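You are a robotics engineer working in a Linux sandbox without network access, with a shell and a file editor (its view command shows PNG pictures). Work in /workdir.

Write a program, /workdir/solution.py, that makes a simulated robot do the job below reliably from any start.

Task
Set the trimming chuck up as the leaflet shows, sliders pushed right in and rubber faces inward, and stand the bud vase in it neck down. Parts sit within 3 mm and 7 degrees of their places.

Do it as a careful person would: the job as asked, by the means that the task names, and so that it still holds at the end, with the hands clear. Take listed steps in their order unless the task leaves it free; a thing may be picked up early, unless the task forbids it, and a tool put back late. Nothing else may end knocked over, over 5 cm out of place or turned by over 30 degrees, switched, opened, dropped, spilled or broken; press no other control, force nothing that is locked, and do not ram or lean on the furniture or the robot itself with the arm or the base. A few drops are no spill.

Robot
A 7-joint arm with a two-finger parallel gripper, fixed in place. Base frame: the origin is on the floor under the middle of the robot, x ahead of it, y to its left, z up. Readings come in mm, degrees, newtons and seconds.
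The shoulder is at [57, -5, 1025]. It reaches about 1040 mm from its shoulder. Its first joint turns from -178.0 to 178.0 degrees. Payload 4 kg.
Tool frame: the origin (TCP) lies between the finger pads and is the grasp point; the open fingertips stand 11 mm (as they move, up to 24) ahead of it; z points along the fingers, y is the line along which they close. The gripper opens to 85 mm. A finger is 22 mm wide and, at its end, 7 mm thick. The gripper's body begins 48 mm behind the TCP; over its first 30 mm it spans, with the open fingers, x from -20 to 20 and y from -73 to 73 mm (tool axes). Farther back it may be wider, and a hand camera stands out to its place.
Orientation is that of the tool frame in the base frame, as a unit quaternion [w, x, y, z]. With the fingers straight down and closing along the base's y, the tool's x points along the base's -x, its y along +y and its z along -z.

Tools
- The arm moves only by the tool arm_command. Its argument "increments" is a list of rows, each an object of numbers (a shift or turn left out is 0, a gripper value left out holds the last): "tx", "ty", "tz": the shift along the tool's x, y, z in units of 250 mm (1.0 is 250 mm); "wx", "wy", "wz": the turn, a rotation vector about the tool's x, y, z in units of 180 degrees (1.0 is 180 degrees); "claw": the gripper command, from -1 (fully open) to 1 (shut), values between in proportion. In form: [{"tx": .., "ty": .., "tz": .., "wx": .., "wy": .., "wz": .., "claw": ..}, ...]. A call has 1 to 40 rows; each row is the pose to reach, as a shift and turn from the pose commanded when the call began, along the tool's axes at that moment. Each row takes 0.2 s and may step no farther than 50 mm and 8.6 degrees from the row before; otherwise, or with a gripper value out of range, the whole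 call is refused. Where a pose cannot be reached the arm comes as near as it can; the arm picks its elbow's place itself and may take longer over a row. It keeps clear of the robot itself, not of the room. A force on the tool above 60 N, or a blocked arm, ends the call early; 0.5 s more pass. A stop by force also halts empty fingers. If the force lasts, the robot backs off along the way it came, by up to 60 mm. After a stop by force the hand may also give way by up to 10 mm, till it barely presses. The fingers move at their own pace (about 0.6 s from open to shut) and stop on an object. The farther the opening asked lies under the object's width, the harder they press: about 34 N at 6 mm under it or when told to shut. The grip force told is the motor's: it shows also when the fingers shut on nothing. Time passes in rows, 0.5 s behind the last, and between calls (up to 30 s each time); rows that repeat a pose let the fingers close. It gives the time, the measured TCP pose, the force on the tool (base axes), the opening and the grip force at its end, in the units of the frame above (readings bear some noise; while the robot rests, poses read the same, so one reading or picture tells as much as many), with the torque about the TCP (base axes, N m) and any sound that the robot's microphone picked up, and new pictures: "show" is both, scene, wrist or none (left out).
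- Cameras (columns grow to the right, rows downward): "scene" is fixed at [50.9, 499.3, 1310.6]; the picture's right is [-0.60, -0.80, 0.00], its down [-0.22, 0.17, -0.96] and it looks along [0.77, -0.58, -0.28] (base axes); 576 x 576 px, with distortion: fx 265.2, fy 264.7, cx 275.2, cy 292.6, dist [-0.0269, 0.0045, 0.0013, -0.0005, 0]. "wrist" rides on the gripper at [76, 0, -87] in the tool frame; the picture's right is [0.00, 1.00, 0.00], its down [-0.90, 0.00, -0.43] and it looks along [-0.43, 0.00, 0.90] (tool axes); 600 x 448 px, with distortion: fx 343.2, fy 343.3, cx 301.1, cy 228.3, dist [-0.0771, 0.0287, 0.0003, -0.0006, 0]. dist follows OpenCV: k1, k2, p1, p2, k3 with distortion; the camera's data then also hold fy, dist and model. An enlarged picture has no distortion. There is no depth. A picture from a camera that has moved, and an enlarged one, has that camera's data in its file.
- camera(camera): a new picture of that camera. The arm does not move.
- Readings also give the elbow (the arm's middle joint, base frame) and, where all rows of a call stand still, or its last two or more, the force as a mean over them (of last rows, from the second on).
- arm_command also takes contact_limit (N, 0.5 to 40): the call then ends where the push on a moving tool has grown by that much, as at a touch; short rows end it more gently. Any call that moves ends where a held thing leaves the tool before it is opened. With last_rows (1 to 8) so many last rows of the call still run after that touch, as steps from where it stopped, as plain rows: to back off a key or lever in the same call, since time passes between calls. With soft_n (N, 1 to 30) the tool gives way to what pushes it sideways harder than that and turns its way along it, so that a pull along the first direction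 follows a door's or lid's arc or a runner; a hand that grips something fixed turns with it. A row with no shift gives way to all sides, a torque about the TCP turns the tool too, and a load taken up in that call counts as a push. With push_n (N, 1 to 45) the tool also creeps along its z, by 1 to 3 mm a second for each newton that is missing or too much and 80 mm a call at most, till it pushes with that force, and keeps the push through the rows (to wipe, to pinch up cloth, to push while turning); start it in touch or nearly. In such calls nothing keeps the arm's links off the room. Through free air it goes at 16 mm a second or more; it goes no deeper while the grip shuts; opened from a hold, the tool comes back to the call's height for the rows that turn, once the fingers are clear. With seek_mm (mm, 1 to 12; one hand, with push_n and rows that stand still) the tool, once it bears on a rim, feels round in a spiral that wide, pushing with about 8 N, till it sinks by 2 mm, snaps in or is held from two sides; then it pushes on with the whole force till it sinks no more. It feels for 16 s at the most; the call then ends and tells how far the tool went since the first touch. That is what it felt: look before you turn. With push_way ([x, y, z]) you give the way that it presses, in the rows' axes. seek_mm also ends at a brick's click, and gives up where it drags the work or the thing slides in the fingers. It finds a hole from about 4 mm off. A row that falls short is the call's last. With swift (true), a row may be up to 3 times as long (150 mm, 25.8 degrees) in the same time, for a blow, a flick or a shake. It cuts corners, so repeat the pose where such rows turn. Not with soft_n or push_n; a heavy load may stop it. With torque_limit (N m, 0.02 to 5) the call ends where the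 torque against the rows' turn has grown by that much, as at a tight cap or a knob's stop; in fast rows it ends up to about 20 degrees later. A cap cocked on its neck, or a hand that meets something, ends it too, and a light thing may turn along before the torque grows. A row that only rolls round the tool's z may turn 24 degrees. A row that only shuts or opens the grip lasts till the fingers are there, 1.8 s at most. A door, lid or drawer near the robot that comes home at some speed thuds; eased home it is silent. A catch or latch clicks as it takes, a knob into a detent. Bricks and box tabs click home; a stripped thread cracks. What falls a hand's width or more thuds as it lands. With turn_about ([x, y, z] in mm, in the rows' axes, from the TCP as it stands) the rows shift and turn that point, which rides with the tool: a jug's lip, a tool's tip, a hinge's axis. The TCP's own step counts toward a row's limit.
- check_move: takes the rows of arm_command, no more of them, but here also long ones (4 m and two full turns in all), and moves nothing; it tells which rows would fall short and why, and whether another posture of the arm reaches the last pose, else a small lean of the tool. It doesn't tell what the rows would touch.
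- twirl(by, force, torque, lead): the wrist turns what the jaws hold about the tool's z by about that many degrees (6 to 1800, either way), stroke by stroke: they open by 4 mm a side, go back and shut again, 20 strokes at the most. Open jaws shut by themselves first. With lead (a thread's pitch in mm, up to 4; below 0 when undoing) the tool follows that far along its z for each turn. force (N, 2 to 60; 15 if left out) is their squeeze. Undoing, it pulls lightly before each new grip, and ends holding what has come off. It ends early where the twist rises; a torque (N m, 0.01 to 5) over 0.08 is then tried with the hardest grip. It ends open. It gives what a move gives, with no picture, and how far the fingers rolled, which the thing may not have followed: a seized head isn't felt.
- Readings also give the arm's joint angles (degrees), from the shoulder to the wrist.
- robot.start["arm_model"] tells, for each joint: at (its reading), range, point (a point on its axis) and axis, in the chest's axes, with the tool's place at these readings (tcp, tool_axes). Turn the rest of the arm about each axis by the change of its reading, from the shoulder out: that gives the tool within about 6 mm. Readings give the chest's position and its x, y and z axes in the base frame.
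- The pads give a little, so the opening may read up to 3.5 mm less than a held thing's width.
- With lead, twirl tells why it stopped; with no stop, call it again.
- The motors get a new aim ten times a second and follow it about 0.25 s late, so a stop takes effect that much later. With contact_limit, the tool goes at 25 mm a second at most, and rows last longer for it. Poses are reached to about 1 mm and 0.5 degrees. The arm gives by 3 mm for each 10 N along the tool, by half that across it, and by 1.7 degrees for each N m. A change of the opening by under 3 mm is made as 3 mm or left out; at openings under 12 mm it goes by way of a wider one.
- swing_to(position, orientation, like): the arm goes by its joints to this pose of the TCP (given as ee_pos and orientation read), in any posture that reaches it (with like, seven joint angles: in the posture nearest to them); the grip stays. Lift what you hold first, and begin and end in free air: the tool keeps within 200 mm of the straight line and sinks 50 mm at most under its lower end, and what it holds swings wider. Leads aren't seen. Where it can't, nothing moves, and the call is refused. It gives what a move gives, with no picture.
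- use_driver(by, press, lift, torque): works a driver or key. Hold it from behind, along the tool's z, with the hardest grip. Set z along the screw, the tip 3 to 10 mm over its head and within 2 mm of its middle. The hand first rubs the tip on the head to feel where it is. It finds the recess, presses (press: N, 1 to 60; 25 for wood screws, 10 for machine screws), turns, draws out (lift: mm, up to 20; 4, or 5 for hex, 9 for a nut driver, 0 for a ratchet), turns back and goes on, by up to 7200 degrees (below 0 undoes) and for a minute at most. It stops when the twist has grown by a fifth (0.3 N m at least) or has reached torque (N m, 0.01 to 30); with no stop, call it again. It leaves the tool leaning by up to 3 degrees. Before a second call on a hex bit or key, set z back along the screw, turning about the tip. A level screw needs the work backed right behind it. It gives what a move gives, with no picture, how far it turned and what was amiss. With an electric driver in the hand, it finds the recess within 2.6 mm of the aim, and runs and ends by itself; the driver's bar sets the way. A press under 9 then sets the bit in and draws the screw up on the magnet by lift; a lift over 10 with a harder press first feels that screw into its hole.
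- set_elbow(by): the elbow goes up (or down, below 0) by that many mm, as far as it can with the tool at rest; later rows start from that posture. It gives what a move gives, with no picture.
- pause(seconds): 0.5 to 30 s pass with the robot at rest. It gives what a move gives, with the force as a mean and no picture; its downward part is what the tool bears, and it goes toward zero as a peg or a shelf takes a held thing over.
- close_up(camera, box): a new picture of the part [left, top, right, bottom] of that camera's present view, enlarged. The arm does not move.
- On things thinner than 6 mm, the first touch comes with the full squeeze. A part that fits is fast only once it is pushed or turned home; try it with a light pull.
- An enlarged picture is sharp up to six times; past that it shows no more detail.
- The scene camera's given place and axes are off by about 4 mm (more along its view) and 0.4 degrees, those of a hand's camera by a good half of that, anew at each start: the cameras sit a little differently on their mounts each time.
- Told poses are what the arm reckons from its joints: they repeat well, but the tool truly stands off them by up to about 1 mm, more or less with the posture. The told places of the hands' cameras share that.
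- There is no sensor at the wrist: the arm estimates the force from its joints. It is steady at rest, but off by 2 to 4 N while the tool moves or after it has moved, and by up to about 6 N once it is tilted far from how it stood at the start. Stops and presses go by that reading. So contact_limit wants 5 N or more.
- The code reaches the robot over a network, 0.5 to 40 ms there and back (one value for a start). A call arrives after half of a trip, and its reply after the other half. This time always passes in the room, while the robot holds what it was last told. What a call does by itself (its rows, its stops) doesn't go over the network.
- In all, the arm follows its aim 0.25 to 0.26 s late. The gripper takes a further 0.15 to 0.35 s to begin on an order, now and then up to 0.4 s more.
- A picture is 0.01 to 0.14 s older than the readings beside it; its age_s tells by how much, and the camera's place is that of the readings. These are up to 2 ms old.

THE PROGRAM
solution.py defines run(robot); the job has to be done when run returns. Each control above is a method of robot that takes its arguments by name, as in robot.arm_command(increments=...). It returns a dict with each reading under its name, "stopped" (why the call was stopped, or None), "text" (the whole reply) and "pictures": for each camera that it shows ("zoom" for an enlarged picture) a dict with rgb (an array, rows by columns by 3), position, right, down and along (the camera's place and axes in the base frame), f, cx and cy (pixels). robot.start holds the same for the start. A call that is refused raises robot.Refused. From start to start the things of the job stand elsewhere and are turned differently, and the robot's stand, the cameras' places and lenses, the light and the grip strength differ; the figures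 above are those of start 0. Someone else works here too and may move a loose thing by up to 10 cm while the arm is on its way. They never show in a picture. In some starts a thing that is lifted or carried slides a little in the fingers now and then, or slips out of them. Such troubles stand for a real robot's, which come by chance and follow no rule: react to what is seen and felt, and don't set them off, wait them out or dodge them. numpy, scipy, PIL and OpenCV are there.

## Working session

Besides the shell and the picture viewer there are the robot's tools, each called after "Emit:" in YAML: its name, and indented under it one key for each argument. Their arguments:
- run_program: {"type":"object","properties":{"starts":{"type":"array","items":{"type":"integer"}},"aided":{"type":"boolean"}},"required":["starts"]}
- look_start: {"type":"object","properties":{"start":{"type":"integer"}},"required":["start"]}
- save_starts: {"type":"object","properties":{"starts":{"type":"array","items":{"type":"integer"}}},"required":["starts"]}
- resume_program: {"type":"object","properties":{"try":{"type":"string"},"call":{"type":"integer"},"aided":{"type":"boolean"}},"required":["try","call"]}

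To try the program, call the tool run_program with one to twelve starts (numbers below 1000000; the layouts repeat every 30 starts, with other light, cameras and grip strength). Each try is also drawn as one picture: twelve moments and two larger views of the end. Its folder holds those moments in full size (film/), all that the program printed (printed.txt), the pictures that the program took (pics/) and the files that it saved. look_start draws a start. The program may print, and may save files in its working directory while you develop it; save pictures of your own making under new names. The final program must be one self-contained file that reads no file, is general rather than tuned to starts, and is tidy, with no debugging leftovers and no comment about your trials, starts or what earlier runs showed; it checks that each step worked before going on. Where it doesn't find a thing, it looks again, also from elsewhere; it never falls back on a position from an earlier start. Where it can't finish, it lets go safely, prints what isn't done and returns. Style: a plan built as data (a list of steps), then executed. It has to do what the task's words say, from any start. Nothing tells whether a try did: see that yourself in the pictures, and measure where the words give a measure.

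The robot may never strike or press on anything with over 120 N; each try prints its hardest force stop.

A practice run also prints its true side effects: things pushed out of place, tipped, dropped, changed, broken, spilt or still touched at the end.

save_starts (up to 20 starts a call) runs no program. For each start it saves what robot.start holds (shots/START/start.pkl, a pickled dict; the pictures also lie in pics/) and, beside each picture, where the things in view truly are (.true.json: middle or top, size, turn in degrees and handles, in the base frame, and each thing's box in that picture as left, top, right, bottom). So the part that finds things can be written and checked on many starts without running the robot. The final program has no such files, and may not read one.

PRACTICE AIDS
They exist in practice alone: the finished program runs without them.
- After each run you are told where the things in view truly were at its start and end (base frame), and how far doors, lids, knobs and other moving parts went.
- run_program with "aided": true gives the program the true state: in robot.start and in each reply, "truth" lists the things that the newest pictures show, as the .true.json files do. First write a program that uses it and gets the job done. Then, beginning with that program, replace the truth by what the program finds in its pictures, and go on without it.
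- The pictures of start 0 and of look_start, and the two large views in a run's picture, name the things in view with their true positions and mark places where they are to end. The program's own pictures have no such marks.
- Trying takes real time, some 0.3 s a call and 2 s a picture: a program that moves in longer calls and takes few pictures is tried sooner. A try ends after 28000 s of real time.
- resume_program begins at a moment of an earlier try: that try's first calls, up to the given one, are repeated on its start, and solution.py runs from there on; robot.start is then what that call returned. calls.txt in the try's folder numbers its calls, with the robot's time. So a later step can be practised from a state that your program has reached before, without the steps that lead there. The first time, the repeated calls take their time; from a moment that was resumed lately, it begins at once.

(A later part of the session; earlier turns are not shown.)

View /workdir/pics/a.png

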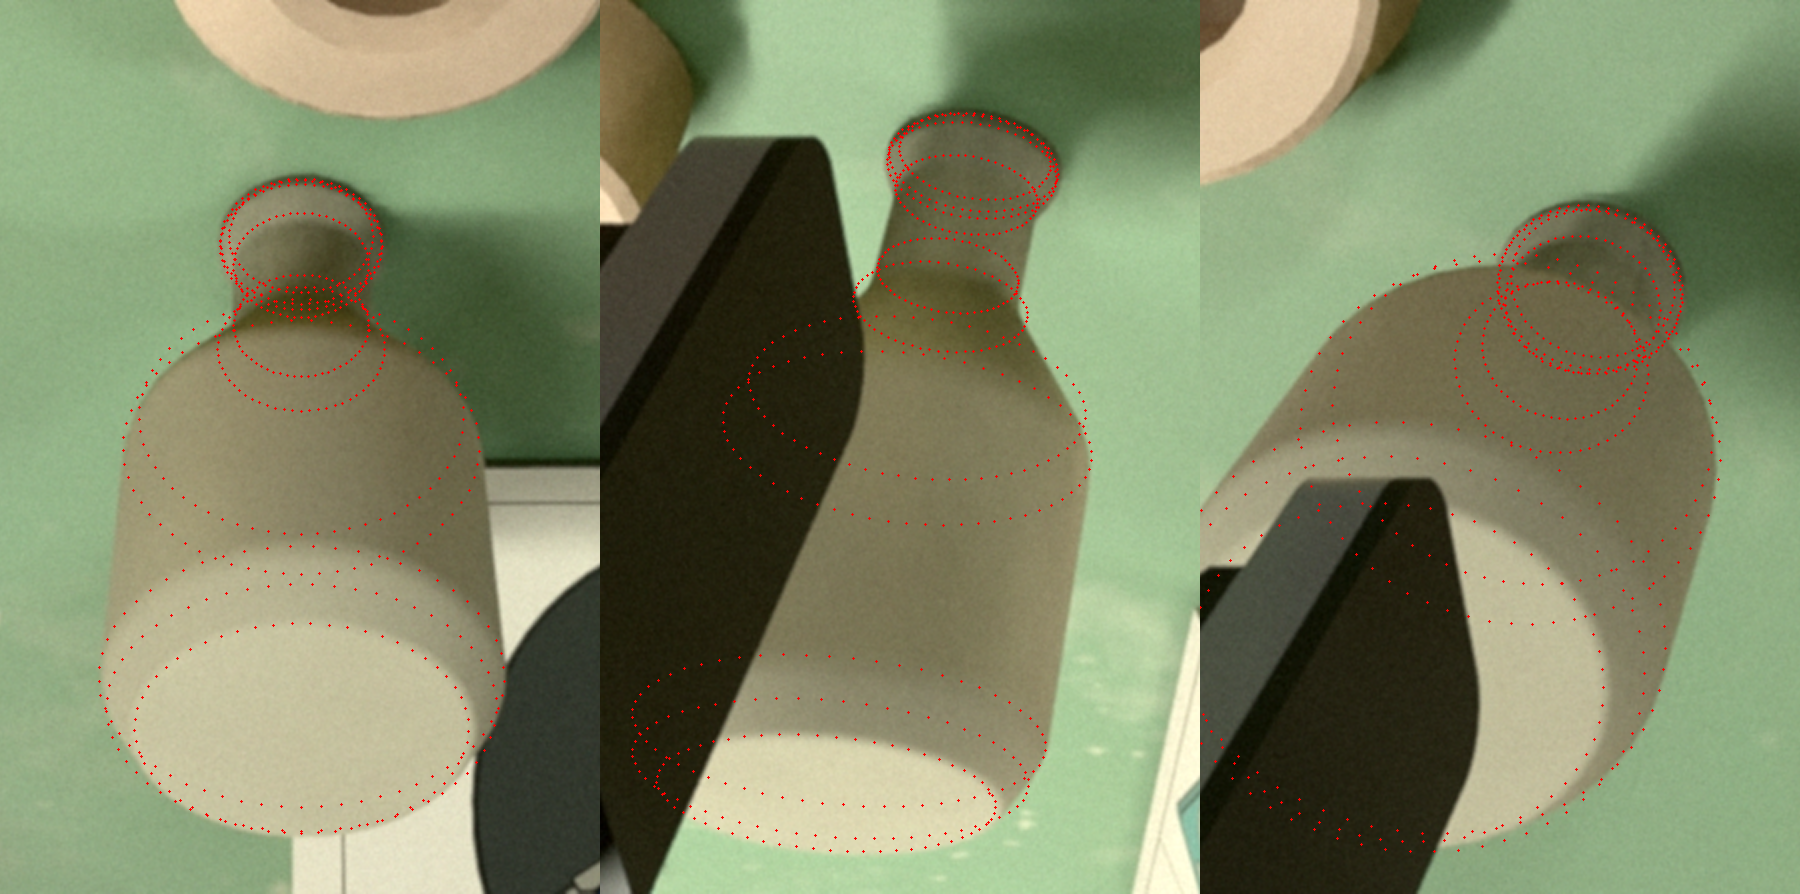

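```bash
cd /workdir; ls -la . dev runs; cat dev/arm0.py; cat truth.txt | head -60
```

```text
.:
total 72
drwxr-xr-x  7 agent agent  4096 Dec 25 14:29 .
drwxr-xr-x 22 root  root   4096 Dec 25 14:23 ..
drwxr-xr-x  2 agent agent  4096 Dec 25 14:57 dev
drwxr-xr-x  2 agent agent  4096 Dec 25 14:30 pics
drwxr-xr-x 11 agent agent  4096 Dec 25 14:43 runs
drwxr-xr-x 72 agent agent  4096 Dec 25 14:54 shots
-rw-r--r--  1 agent agent  5092 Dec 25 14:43 solution.py
drwxr-xr-x  3 agent agent  4096 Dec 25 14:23 start0
-rw-r--r--  1 agent agent 35140 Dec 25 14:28 truth.txt

dev:
total 56
drwxr-xr-x 2 agent agent 4096 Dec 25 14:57 .
drwxr-xr-x 7 agent agent 4096 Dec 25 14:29 ..
-rw-r--r-- 1 agent agent 3716 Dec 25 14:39 arm0.py
-rw-r--r-- 1 agent agent 4704 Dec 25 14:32 base.py
-rw-r--r-- 1 agent agent 1230 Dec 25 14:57 chk.py
-rw-r--r-- 1 agent agent 1750 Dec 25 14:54 colours.py
-rw-r--r-- 1 agent agent  867 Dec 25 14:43 geo_hole.py
-rw-r--r-- 1 agent agent 2776 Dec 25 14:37 geo_parts.py
-rw-r--r-- 1 agent agent 2202 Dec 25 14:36 geo_plate.py
-rw-r--r-- 1 agent agent  478 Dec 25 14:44 hand_view.py
-rw-r--r-- 1 agent agent  864 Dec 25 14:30 mont.py
-rw-r--r-- 1 agent agent 5037 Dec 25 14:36 vis.py

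runs:
total 44
drwxr-xr-x 11 agent agent 4096 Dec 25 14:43 .
drwxr-xr-x  7 agent agent 4096 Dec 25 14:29 ..
drwxr-xr-x  3 agent agent 4096 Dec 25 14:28 003_start7
drwxr-xr-x  4 agent agent 4096 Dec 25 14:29 004_start1
drwxr-xr-x  4 agent agent 4096 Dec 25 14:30 005_start1
drwxr-xr-x  4 agent agent 4096 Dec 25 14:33 006_start1
drwxr-xr-x  4 agent agent 4096 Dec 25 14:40 007_start28
drwxr-xr-x  4 agent agent 4096 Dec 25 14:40 007_start7
drwxr-xr-x  4 agent agent 4096 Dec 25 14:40 007_start8
drwxr-xr-x  4 agent agent 4096 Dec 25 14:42 008_start17
drwxr-xr-x  4 agent agent 4096 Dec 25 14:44 009_start17
import pickle
import numpy as np, cv2
from scipy.spatial.transform import Rotation

def frame(R=np.eye(3), p=(0, 0, 0)):
    T = np.eye(4); T[:3, :3], T[:3, 3] = R, p
    return T
def shift(x=0., y=0., z=0.): return frame(p=(x, y, z))
def turn(axis, deg): return frame(Rotation.from_euler(axis, deg, degrees=True).as_matrix())
def rotvec(R): return Rotation.from_matrix(R[:3, :3]).as_rotvec(degrees=True)
def spin(v): return frame(Rotation.from_rotvec(v, degrees=True).as_matrix())
def wrap(d): return (d + 180) % 360 - 180
inv = np.linalg.inv; norm = np.linalg.norm
FLIP = turn('x', 180)
def hand_pose(p, yaw, pitch=0): return shift(*p) @ turn('z', yaw) @ FLIP @ turn('y', pitch)
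def split(T):
    z = T[:3, 2]; ax = np.cross([0, 0, -1], z)
    lean = ax / max(norm(ax), 1e-9) * np.degrees(np.arctan2(norm(ax), -z[2]))
    U = spin(-lean) @ T
    w = T[:3, 3] - 309.5 * z
    az = np.degrees(np.arctan2(w[1], w[0] - 60))
    return lean, az + wrap(np.degrees(np.arctan2(U[1, 0], U[0, 0])) - az)
def between(A, B, step=40, astep=7.5):
    (la, ya), (lb, yb) = split(A), split(B)
    n = int(max(1, np.ceil(norm(B[:3, 3] - A[:3, 3]) / step), np.ceil(np.hypot(norm(lb - la), yb - ya) / astep)))
    return [shift(*(A[:3, 3] + (B[:3, 3] - A[:3, 3]) * u)) @ spin(la + (lb - la) * u) @ turn('z', ya + (yb - ya) * u) @ FLIP for u in np.arange(1, n + 1) / n]
class Arm:
    def __init__(s, robot):
        s.robot = robot; s.take(robot.start); s.aim = s.pose.copy(); s.n = 0
    def take(s, r):
        s.last = r; w, x, y, z = r['orientation']
        s.pose = frame(Rotation.from_quat([x, y, z, w]).as_matrix(), r['ee_pos'])
    def rows(s, poses, **kw):
        while poses:
            part, poses = poses[:40], poses[40:]
            inc = []
            for T in part:
                D = inv(s.aim) @ T
                inc.append(dict(zip(('tx', 'ty', 'tz', 'wx', 'wy', 'wz'), map(float, [*D[:3, 3] / 250, *rotvec(D) / 180]))))
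            s.take(s.robot.arm_command(increments=inc, **kw))
            if s.last['stopped'] or 'out of reach' in s.last['text']:
                print('   !', s.last['stopped'], [l for l in s.last['text'].split('\n') if 'reach' in l])
                s.aim = s.pose.copy(); return False
            s.aim = part[-1]
        return True
    def go(s, T, step=40, hold=0, **kw):
        return s.rows(between(s.aim, T, step) + [T] * hold, **kw)
    def settle(s, T, n=2):
        for _ in range(n):
            e = inv(s.pose) @ T
            if norm(e[:3, 3]) < .2 and norm(rotvec(e)) < .2: break
            s.aim = s.pose.copy(); s.rows([T, T])
    def grip(s, gap):
        s.take(s.robot.arm_command(increments=[{'claw': float(np.clip(1 - gap / 42.5, -1, 1))}]))
    def show(s, tag=''):
        l = s.last; e = inv(s.aim) @ s.pose
        print(tag, 'pos', l['ee_pos'], 'err', (s.pose[:3, 3] - s.aim[:3, 3]).round(1), rotvec(e).round(1), 'F', l['ft_force'], 'gap', l['finger_gap'], l['grasp_force'], 'q', [int(q) for q in l['joint angles']], 't', l['clock'])
    def shot(s, name, cam='wrist', box=None):
        r = s.robot.camera(camera=cam) if box is None else s.robot.close_up(camera=cam, box=[int(b) for b in box])
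        p = r['pictures'][cam if box is None else 'zoom']
        pickle.dump(dict(pic=p, truth=r.get('truth'), last={k: v for k, v in s.last.items() if k != 'pictures'}), open(name + '.pkl', 'wb'))
        cv2.imwrite(name + '.png', p['rgb'][:, :, ::-1]); s.truth = r.get('truth')
        return p
    def home(s, T, like):
        x, y, z, w = Rotation.from_matrix(T[:3, :3]).as_quat()
        s.take(s.robot.swing_to(position=T[:3, 3].tolist(), orientation=[w, x, y, z], like=like)); s.aim = T
def things(t, name): return [o for o in t if o['name'] == name]
== 0 [353.3, -257.9, 1038.4] [0.0, 0.0, 1.0, -0.001] [-32.6, 12.0, 11.1, 94.5, -2.3, 73.7, -136.0] [-0.1, -0.3, 1024.7] [  50.9  499.3 1310.6] [ 0.7658 -0.5807 -0.2763]
    chuck jaw [571.0, 279.0, 754.0] [38.0, 22.0, 28.0] 166.0 0 [740.0, 768.0]
    chuck jaw [727.0, 342.0, 754.0] [38.0, 22.0, 28.0] 91.0 0 [740.0, 768.0]
    chuck jaw [556.0, 94.0, 754.0] [38.0, 22.0, 28.0] -78.0 0 [740.0, 768.0]
    chuck plate [720.0, 105.0, 753.0] [230.0, 230.0, 27.0] -90.0 0 [740.0, 767.0]
    chuck slider [649.0, 336.0, 758.0] [32.0, 30.0, 36.0] 144.0 0 [740.0, 776.0]
    chuck slider [627.0, 279.0, 758.0] [32.0, 30.0, 36.0] -1.0 0 [740.0, 776.0]
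    chuck slider [800.0, 269.0, 758.0] [32.0, 30.0, 36.0] 52.0 0 [740.0, 776.0]
    rod block [585.0, -134.0, 752.0] [115.0, 46.0, 24.0] -80.0 0 [740.0, 764.0]
    square rod [578.0, -98.0, 781.0] [10.0, 10.0, 70.0] -80.0 0 [746.0, 816.0]
    square rod [585.0, -134.0, 781.0] [10.0, 10.0, 70.0] -80.0 0 [746.0, 816.0]
    square rod [591.0, -169.0, 781.0] [10.0, 10.0, 70.0] -80.0 0 [746.0, 816.0]
    upturned bud vase [731.0, -120.0, 793.0] [56.0, 56.0, 106.0] -54.0 0 [740.0, 846.0]
== 1 [511.8, 19.2, 1003.1] [0.0, 0.0, 1.0, 0.0] [-32.4, 32.3, -57.0, 86.2, 27.5, 76.4, 153.0] [-0.2, 0.2, 1024.8] [  50.8 -499.4 1310.3] [ 0.6916  0.4369 -0.5752]
    bisque collar [595.0, -140.0, 755.0] [68.0, 68.0, 30.0] -90.0 0 [740.0, 770.0]
    chuck jaw [421.0, 285.0, 754.0] [38.0, 22.0, 28.0] -131.0 0 [740.0, 768.0]
    chuck jaw [547.0, 267.0, 754.0] [38.0, 22.0, 28.0] 105.0 0 [740.0, 768.0]
    chuck jaw [720.0, 322.0, 754.0] [38.0, 22.0, 28.0] -56.0 0 [740.0, 768.0]
    chuck plate [534.0, 78.0, 753.0] [230.0, 230.0, 27.0] -87.0 0 [740.0, 767.0]
    chuck slider [489.0, 317.0, 758.0] [32.0, 30.0, 36.0] -157.0 0 [740.0, 776.0]
    chuck slider [620.0, 257.0, 758.0] [32.0, 30.0, 36.0] -144.0 0 [740.0, 776.0]
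    chuck slider [680.0, 236.0, 758.0] [32.0, 30.0, 36.0] 175.0 0 [740.0, 776.0]
    leaflet [825.0, 55.0, 873.0] [420.0, 193.0, 265.0] -90.0 0 [740.0, 1005.0]
    rod block [476.0, -181.0, 752.0] [115.0, 46.0, 24.0] -118.0 0 [740.0, 764.0]
    square rod [493.0, -149.0, 781.0] [10.0, 10.0, 70.0] -118.0 0 [746.0, 816.0]
    square rod [476.0, -181.0, 781.0] [10.0, 10.0, 70.0] -118.0 0 [746.0, 816.0]
    square rod [459.0, -212.0, 781.0] [10.0, 10.0, 70.0] -118.0 0 [746.0, 816.0]
    torn screen [600.0, -320.0, 760.0] [115.0, 115.0, 40.0] -90.0 0 [740.0, 780.0]
    upturned bud vase [675.0, -153.0, 793.0] [56.0, 56.0, 106.0] 56.0 0 [740.0, 846.0]
== 2 [472.6, 199.0, 1030.9] [0.0, -0.001, 1.0, 0.0] [-0.4, 26.6, -40.8, 81.7, 17.4, 78.1, 139.1] [-0.0, -0.3, 1024.7] [  50.8  649.2 1310.4] [ 0.5861 -0.6379 -0.4996]
    bisque collar [643.0, -53.0, 755.0] [68.0, 68.0, 30.0] -65.0 0 [740.0, 770.0]
    chuck jaw [601.0, 376.0, 754.0] [38.0, 22.0, 28.0] 163.0 0 [740.0, 768.0]
    chuck jaw [477.0, 415.0, 754.0] [38.0, 22.0, 28.0] -173.0 0 [740.0, 768.0]
    chuck jaw [747.0, 331.0, 754.0] [38.0, 22.0, 28.0] -32.0 0 [740.0, 768.0]
    chuck plate [676.0, 156.0, 753.0] [230.0, 230.0, 27.0] -89.0 0 [740.0, 767.0]
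    chuck slider [700.0, 417.0, 758.0] [32.0, 30.0, 36.0] 10.0 0 [740.0, 776.0]
    chuck slider [666.0, 309.0, 758.0] [32.0, 30.0, 36.0] -93.0 0 [740.0, 776.0]
    chuck slider [782.0, 389.0, 758.0] [32.0, 30.0, 36.0] 28.0 0 [740.0, 776.0]
    rod block [503.0, -42.0, 752.0] [115.0, 46.0, 24.0] -119.0 0 [740.0, 764.0]
    square rod [520.0, -10.0, 781.0] [10.0, 10.0, 70.0] -119.0 0 [746.0, 816.0]
    square rod [503.0, -42.0, 781.0] [10.0, 10.0, 70.0] -119.0 0 [746.0, 816.0]
    square rod [485.0, -73.0, 781.0] [10.0, 10.0, 70.0] -119.0 0 [746.0, 816.0]
    upturned bud vase [699.0, -70.0, 793.0] [56.0, 56.0, 106.0] 68.0 0 [740.0, 846.0]
== 3 [390.7, 242.5, 997.4] [0.0, -0.001, 1.0, 0.0] [20.7, 18.0, -20.4, 95.5, 6.6, 67.7, 137.3] [0.0, -0.1, 1024.8] [  50.4 -649.  1470.4] [ 0.3452  0.7795 -0.5228]
    chuck jaw [429.0, 232.0, 754.0] [38.0, 22.0, 28.0] 18.0 0 [740.0, 768.0]
    chuck jaw [479.0, 360.0, 754.0] [38.0, 22.0, 28.0] -127.0 0 [740.0, 768.0]
    chuck jaw [719.0, 350.0, 754.0] [38.0, 22.0, 28.0] 35.0 0 [740.0, 768.0]
    chuck plate [620.0, 155.0, 753.0] [230.0, 230.0, 27.0] -90.0 0 [740.0, 767.0]
    chuck slider [572.0, 392.0, 758.0] [32.0, 30.0, 36.0] -143.0 0 [740.0, 776.0]
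    chuck slider [548.0, 319.0, 758.0] [32.0, 30.0, 36.0] 55.0 0 [740.0, 776.0]
    chuck slider [638.0, 326.0, 758.0] [32.0, 30.0, 36.0] 32.0 0 [740.0, 776.0]
    rod block [479.0, -72.0, 752.0] [115.0, 46.0, 24.0] -103.0 0 [740.0, 764.0]
    square rod [487.0, -37.0, 781.0] [10.0, 10.0, 70.0] -103.0 0 [746.0, 816.0]
    square rod [479.0, -72.0, 781.0] [10.0, 10.0, 70.0] -103.0 0 [746.0, 816.0]
    square rod [471.0, -107.0, 781.0] [10.0, 10.0, 70.0] -103.0 0 [746.0, 816.0]
    upturned bud vase [769.0, -79.0, 793.0] [56.0, 56.0, 106.0] -8.0 0 [740.0, 846.0]
== 4 [429.3, -125.9, 1076.4] [0.0, 0.0, 1.0, 0.001] [12.4, 12.1, 39.8, 89.5, -7.9, 81.1, -152.1] [-0.0, -0.0, 1024.9] [ 220.4 -649.2 1310.1] [ 0.3135  0.6554 -0.6871]
    bisque collar [645.0, -40.0, 755.0] [68.0, 68.0, 30.0] -90.0 0 [740.0, 770.0]
    chuck jaw [418.0, 163.0, 754.0] [38.0, 22.0, 28.0] -56.0 0 [740.0, 768.0]
    chuck jaw [471.0, 333.0, 754.0] [38.0, 22.0, 28.0] -147.0 0 [740.0, 768.0]
```

```bash
cd /workdir; cat dev/vis.py; cat dev/base.py; cat dev/mont.py
```

```text
import numpy as np, cv2, pickle
np.set_printoptions(suppress=True,linewidth=200,legacy="1.25")
from scipy.spatial import ConvexHull
from scipy.spatial.transform import Rotation as Rot
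from scipy.optimize import least_squares
from base import *

def T4(R=np.eye(3), p=(0,0,0)):
    T=np.eye(4); T[:3,:3]=R; T[:3,3]=p; return T
def ap(T,P): return np.asarray(P,float)@T[:3,:3].T+T[:3,3]
def twist(v): return T4(Rot.from_rotvec(np.radians(v[3:6])).as_matrix(), v[:3])
def xyza(x,y,z,a): return T4(Rz(a),(x,y,z))
class View:
    def __init__(s,pic,last=None):
        s.K=np.array([[pic['f'],0,pic['cx']],[0,pic.get('fy',pic['f']),pic['cy']],[0,0,1]])
        rgb=pic['rgb']
        if 'dist' in pic: rgb=cv2.undistort(rgb,s.K,np.array(pic['dist']))
        s.rgb=rgb; s.img=cv2.GaussianBlur(rgb.astype(np.float32),(0,0),0.7)
        R=Rot.from_matrix(np.stack([pic['right'],pic['down'],pic['along']],1)).as_matrix()
        s.told=T4(R,pic['position']); s.last=last
        if last: s.tool=T4(quat_R(last['orientation']),last['ee_pos']); s.gap=last['finger_gap']
    def pix(s,Pc):
        return Pc[:,:2]/Pc[:,2:]*[s.K[0,0],s.K[1,1]]+s.K[:2,2]
def load(f):
    d=pickle.load(open(f,'rb')); v=View(d['pic'],d['last']); v.truth=d['truth']; v.name=f; return v
def solid(P):
    return np.unique(ConvexHull(P).equations.round(6),axis=0)
def prism(poly,z0,z1): return [(x,y,z) for x,y in poly for z in (z0,z1)]
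def box(x0,x1,y0,y1,z0,z1): return [(x,y,z) for x in(x0,x1) for y in(y0,y1) for z in(z0,z1)]
def hidden(C,P,solids,m=0.25):
    out=np.zeros(len(P),bool); D=P-C
    for E in solids:
        a=E[:,:3]@C+E[:,3]+m; b=D@E[:,:3].T
        with np.errstate(divide='ignore',invalid='ignore'): t=-a/b
        lo=np.where(b<0,t,0).max(1).clip(0); hi=np.where(b>0,t,1).min(1).clip(None,1)
        out|=lo<hi
    return out
def search(v,uv,n,rng):
    s=np.arange(-rng-1,rng+1.01,0.5); t=n[:,::-1]*[1,-1]
    prof=0
    for o in(-2,-1,0,1,2):
        q=(uv+t*o)[:,None]+n[:,None]*s[None,:,None]
        prof=prof+cv2.remap(v.img,q[...,0].astype(np.float32),q[...,1].astype(np.float32),cv2.INTER_CUBIC,borderMode=cv2.BORDER_REPLICATE)/5
    g=np.linalg.norm(prof[:,2:]-prof[:,:-2],axis=2); s=s[1:-1]
    pk=(g[:,1:-1]>=g[:,:-2])&(g[:,1:-1]>g[:,2:])
    sc=np.where(pk,np.minimum(g[:,1:-1],40)*np.exp(-.5*(s[1:-1]/rng)**2),0)
    k=sc.argmax(1)+1; i=np.arange(len(uv))
    a,b,c=g[i,k-1],g[i,k],g[i,k+1]
    off=s[k]+0.25*(a-c)/np.minimum(a-2*b+c,-1e-6)
    return off,np.where(sc.max(1)>0,b,0)
def samples(edges,n):
    E=np.array(edges,float); out=[];tg=[]
    for (a,b),k in zip(E,n):
        u=(np.arange(k)+.5)/k; u=.08+.84*u if k>1 else u
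        out.append(a+(b-a)*u[:,None]); tg.append(np.tile((b-a)/np.linalg.norm(b-a),(k,1)))
    return np.vstack(out),np.vstack(tg)
def fit(views,model,x0,ranges,step=3,prior=None,extra=None,ming=5):
    """model(x, i) -> (camera-from-object, edges, solids)"""
    x=np.array(x0,float)
    cnt=[[max(1,int(np.linalg.norm(np.subtract(a,b))/step)) for a,b in model(x,i)[1]] for i in range(len(views))]
    for rng in ranges:
        obs=[]
        for i,v in enumerate(views):
            T,edges,solids=model(x,i,True)
            P,tg=samples(edges,cnt[i]); Pc=ap(T,P); uv=v.pix(Pc)
            d=v.pix(ap(T,P+tg*.5))-uv; L=np.linalg.norm(d,axis=1); n=d[:,::-1]*[1,-1]/L[:,None]
            h,w=v.img.shape[:2]
            ok=~hidden(np.linalg.inv(T)[:3,3],P,solids)&(uv>4).all(1)&(uv<[w-5,h-5]).all(1)&(Pc[:,2]>20)
            if extra: ok&=extra(v,Pc,uv)
            idx=np.nonzero(ok)[0]
            if len(idx)==0: obs.append((idx,np.zeros((0,2)),np.zeros((0,2)))); continue
            off,g=search(v,uv[idx],n[idx],rng); k=g>ming
            obs.append((idx[k],uv[idx][k]+n[idx][k]*off[k,None],n[idx][k]))
        def res(x,split=False):
            r=[]
            for i,v in enumerate(views):
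                T,edges,_=model(x,i); idx,q,n=obs[i]
                r.append(((v.pix(ap(T,samples(edges,cnt[i])[0][idx]))-q)*n).sum(1))
            if split: return r
            return np.concatenate(r+([prior(x)] if prior else []))
        for it in range(3):
            r=res(x); J=np.stack([(res(x+np.eye(len(x))[k]*1e-3)-r)/1e-3 for k in range(len(x))],1)
            for _ in range(3):
                if _==0: dx=np.zeros(len(x))
                w=1/(1+((r+J@dx)/max(.5,rng/4))**2); w[sum(len(o[0]) for o in obs):]=1
                dx=-np.linalg.solve(J.T@(J*w[:,None])+1e-4*np.eye(len(x)),J.T@(w*r))
            x=x+dx
    return x,res(x,True),obs
def draw(v,T,edges,solids,obs=None,sc=1):
    im=cv2.resize(v.rgb[:,:,::-1],None,fx=sc,fy=sc,interpolation=cv2.INTER_CUBIC)
    P,_=samples(edges,[max(1,int(np.linalg.norm(np.subtract(a,b))/1.5)) for a,b in edges])
    ok=~hidden(np.linalg.inv(T)[:3,3],P,solids)
    for u in v.pix(ap(T,P[ok])):
        u=(u+.5)*sc-.5
        if abs(u).max()<1e4: cv2.circle(im,(int(round(u[0])),int(round(u[1]))),0 if sc==1 else 1,(255,0,255),-1)
    return im
def ring(poly,z): return [((*poly[i],z),(*poly[(i+1)%len(poly)],z)) for i in range(len(poly))]
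import time, pickle
import numpy as np, cv2
from scipy.spatial.transform import Rotation as Rot

def quat_R(q):
    return Rot.from_quat([q[1], q[2], q[3], q[0]]).as_matrix()
def R_quat(R):
    x, y, z, w = Rot.from_matrix(R).as_quat()
    return [float(w), float(x), float(y), float(z)]
def Rz(d): return Rot.from_euler('z', d, degrees=True).as_matrix()
def Ry(d): return Rot.from_euler('y', d, degrees=True).as_matrix()
def Rx(d): return Rot.from_euler('x', d, degrees=True).as_matrix()
def down(yaw=0, pitch=0):
    """tool x points along heading yaw (camera side); pitch leans tool z toward tool x."""
    return Rz(yaw) @ np.diag([1., -1, -1]) @ Ry(pitch)

class Arm:
    def __init__(s, robot):
        s.r = robot; s.last = robot.start
        s.p = np.array(s.last['ee_pos'], float); s.R = quat_R(s.last['orientation'])
        s.claw = -1
        s.n = 0
    def sync(s):
        s.p = np.array(s.last['ee_pos'], float); s.R = quat_R(s.last['orientation'])
    def rows(s, poses, claw=None):
        out = []
        for p, R in poses:
            t = s.R.T @ (p - s.p) / 250
            w = Rot.from_matrix(s.R.T @ R).as_rotvec() / np.pi
            row = dict(tx=t[0], ty=t[1], tz=t[2], wx=w[0], wy=w[1], wz=w[2])
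            if claw is not None: row['claw'] = claw
            out.append({k: float(v) for k, v in row.items()})
        return out
    def move(s, p, R=None, step=40, astep=8, claw=None, hold=0, **kw):
        p = np.array(p, float); R = s.R if R is None else R
        rv = Rot.from_matrix(s.R.T @ R).as_rotvec()
        n = int(max(1, np.ceil(np.linalg.norm(p - s.p) / step), np.ceil(np.degrees(np.linalg.norm(rv)) / astep)))
        poses = [(s.p + (p - s.p) * k / n, s.R @ Rot.from_rotvec(rv * k / n).as_matrix()) for k in range(1, n + 1)] + [(p, R)] * hold
        while poses:
            part, poses = poses[:40], poses[40:]
            s.last = s.r.arm_command(increments=s.rows(part, claw), **kw)
            if s.last['stopped']:
                print('stopped', s.last['stopped']); s.sync(); break
            s.p, s.R = part[-1]
        return s.last
    def grip(s, gap):
        s.last = s.r.arm_command(increments=[{'claw': float(np.clip(1 - gap / 42.5, -1, 1))}])
        return s.last
    def show(s, tag=''):
        l = s.last
        print(tag, 'cmd', s.p.round(1), 'pos', l['ee_pos'], l['orientation'], 'F', l['ft_force'], 'M', l['moment'], 'gap', l['finger_gap'], l['grasp_force'], 'q', l['joint angles'], 't', l['clock'], l['stopped'])
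    def shot(s, name, cam='wrist', box=None):
        if box is None:
            r = s.r.camera(camera=cam); p = r['pictures'][cam]
        else:
            r = s.r.close_up(camera=cam, box=box); p = r['pictures']['zoom']
        pickle.dump(dict(pic=p, truth=r.get('truth'), last={k: v for k, v in s.last.items() if k != 'pictures'}), open(name + '.pkl', 'wb'))
        cv2.imwrite(name + '.png', p['rgb'][:, :, ::-1])
        return r
def things(r, name):
    t = r['truth']
    if isinstance(t, dict): t = t['things']
    return [o for o in t if o['name'] == name]
CAM = np.array([76, 0, -87.]); ALONG = np.array([-0.43, 0, 0.903])
def view(a, target, yaw, pitch, dist, up=18):
    R = down(yaw, pitch)
    d = R @ Ry(up) @ ALONG if False else R @ (Ry(-up) @ ALONG)
    return np.array(target) - d * dist - R @ CAM, R
def project(pic, P):
    d = np.atleast_2d(P) - pic['position']
    z = d @ pic['along']; x = d @ pic['right'] / z; y = d @ pic['down'] / z
    if 'dist' in pic:
        k1, k2, p1, p2, k3 = pic['dist']; r2 = x*x + y*y; g = 1 + r2*(k1 + r2*(k2 + r2*k3))
        x, y = x*g + 2*p1*x*y + p2*(r2 + 2*x*x), y*g + p1*(r2 + 2*y*y) + 2*p2*x*y
    return np.stack([pic['f']*x + pic['cx'], pic.get('fy', pic['f'])*y + pic['cy']], -1)
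def zoom_at(a, name, P, half=60):
    r = a.shot(name)
    u, v = project(r['pictures']['wrist'], P)[0]
    u = np.clip(u, half*4/3, 600-half*4/3); v = np.clip(v, half, 448-half)
    return a.shot(name + 'z', box=[int(u-half*4/3), int(v-half), int(u+half*4/3), int(v+half)])
def goto(a, p, yaw, pitch=0, **kw):
    """Move with the yaw unwrapped so the last joint stays in range."""
    R0 = a.R
    y0 = np.degrees(np.arctan2(-R0[0, 1] * -1, -R0[1, 1])) if False else np.degrees(np.arctan2(R0[0, 1], -R0[1, 1]))
    az0 = np.degrees(np.arctan2(a.p[1], a.p[0] - 60))
    q7 = a.last['joint angles'][6]
    y0 = az0 + q7 + (y0 - az0 - q7 + 180) % 360 - 180
    pit0 = np.degrees(np.arcsin(np.clip(-R0[2, 0] * -1, -1, 1)))
    p0 = a.p.copy(); p = np.array(p, float)
    n = int(max(1, np.ceil(abs(yaw - y0) / 100)))
    for k in range(1, n + 1):
        a.move(p0 + (p - p0) * k / n, down(y0 + (yaw - y0) * k / n, pitch), hold=1 if k == n else 0, **kw)
    return a.last
import sys,cv2,numpy as np
def mont(out,files,cols,rot=False,scale=1):
    ims=[cv2.imread(f) if isinstance(f,str) else f for f in files]
    if rot: ims=[np.ascontiguousarray(i[::-1,::-1]) for i in ims]
    if scale!=1: ims=[cv2.resize(i,None,fx=scale,fy=scale,interpolation=cv2.INTER_AREA if scale<1 else cv2.INTER_CUBIC) for i in ims]
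    h=max(i.shape[0] for i in ims); w=max(i.shape[1] for i in ims)
    rows=(len(ims)+cols-1)//cols
    M=np.zeros((rows*h,cols*w,3),np.uint8)
    for k,i in enumerate(ims):
        M[k//cols*h:k//cols*h+i.shape[0],k%cols*w:k%cols*w+i.shape[1]]=i
    cv2.imwrite(out,M)
if __name__=='__main__':
    a=sys.argv[1:]
    rot='-r' in a; a=[x for x in a if x!='-r']
    sc=1
    if a[0].startswith('-s'): sc=float(a[0][2:]); a=a[1:]
    mont('/workdir/pics/v.png' if not a[0].endswith('.png') else a.pop(0),a[1:],int(a[0]),rot,sc)
```

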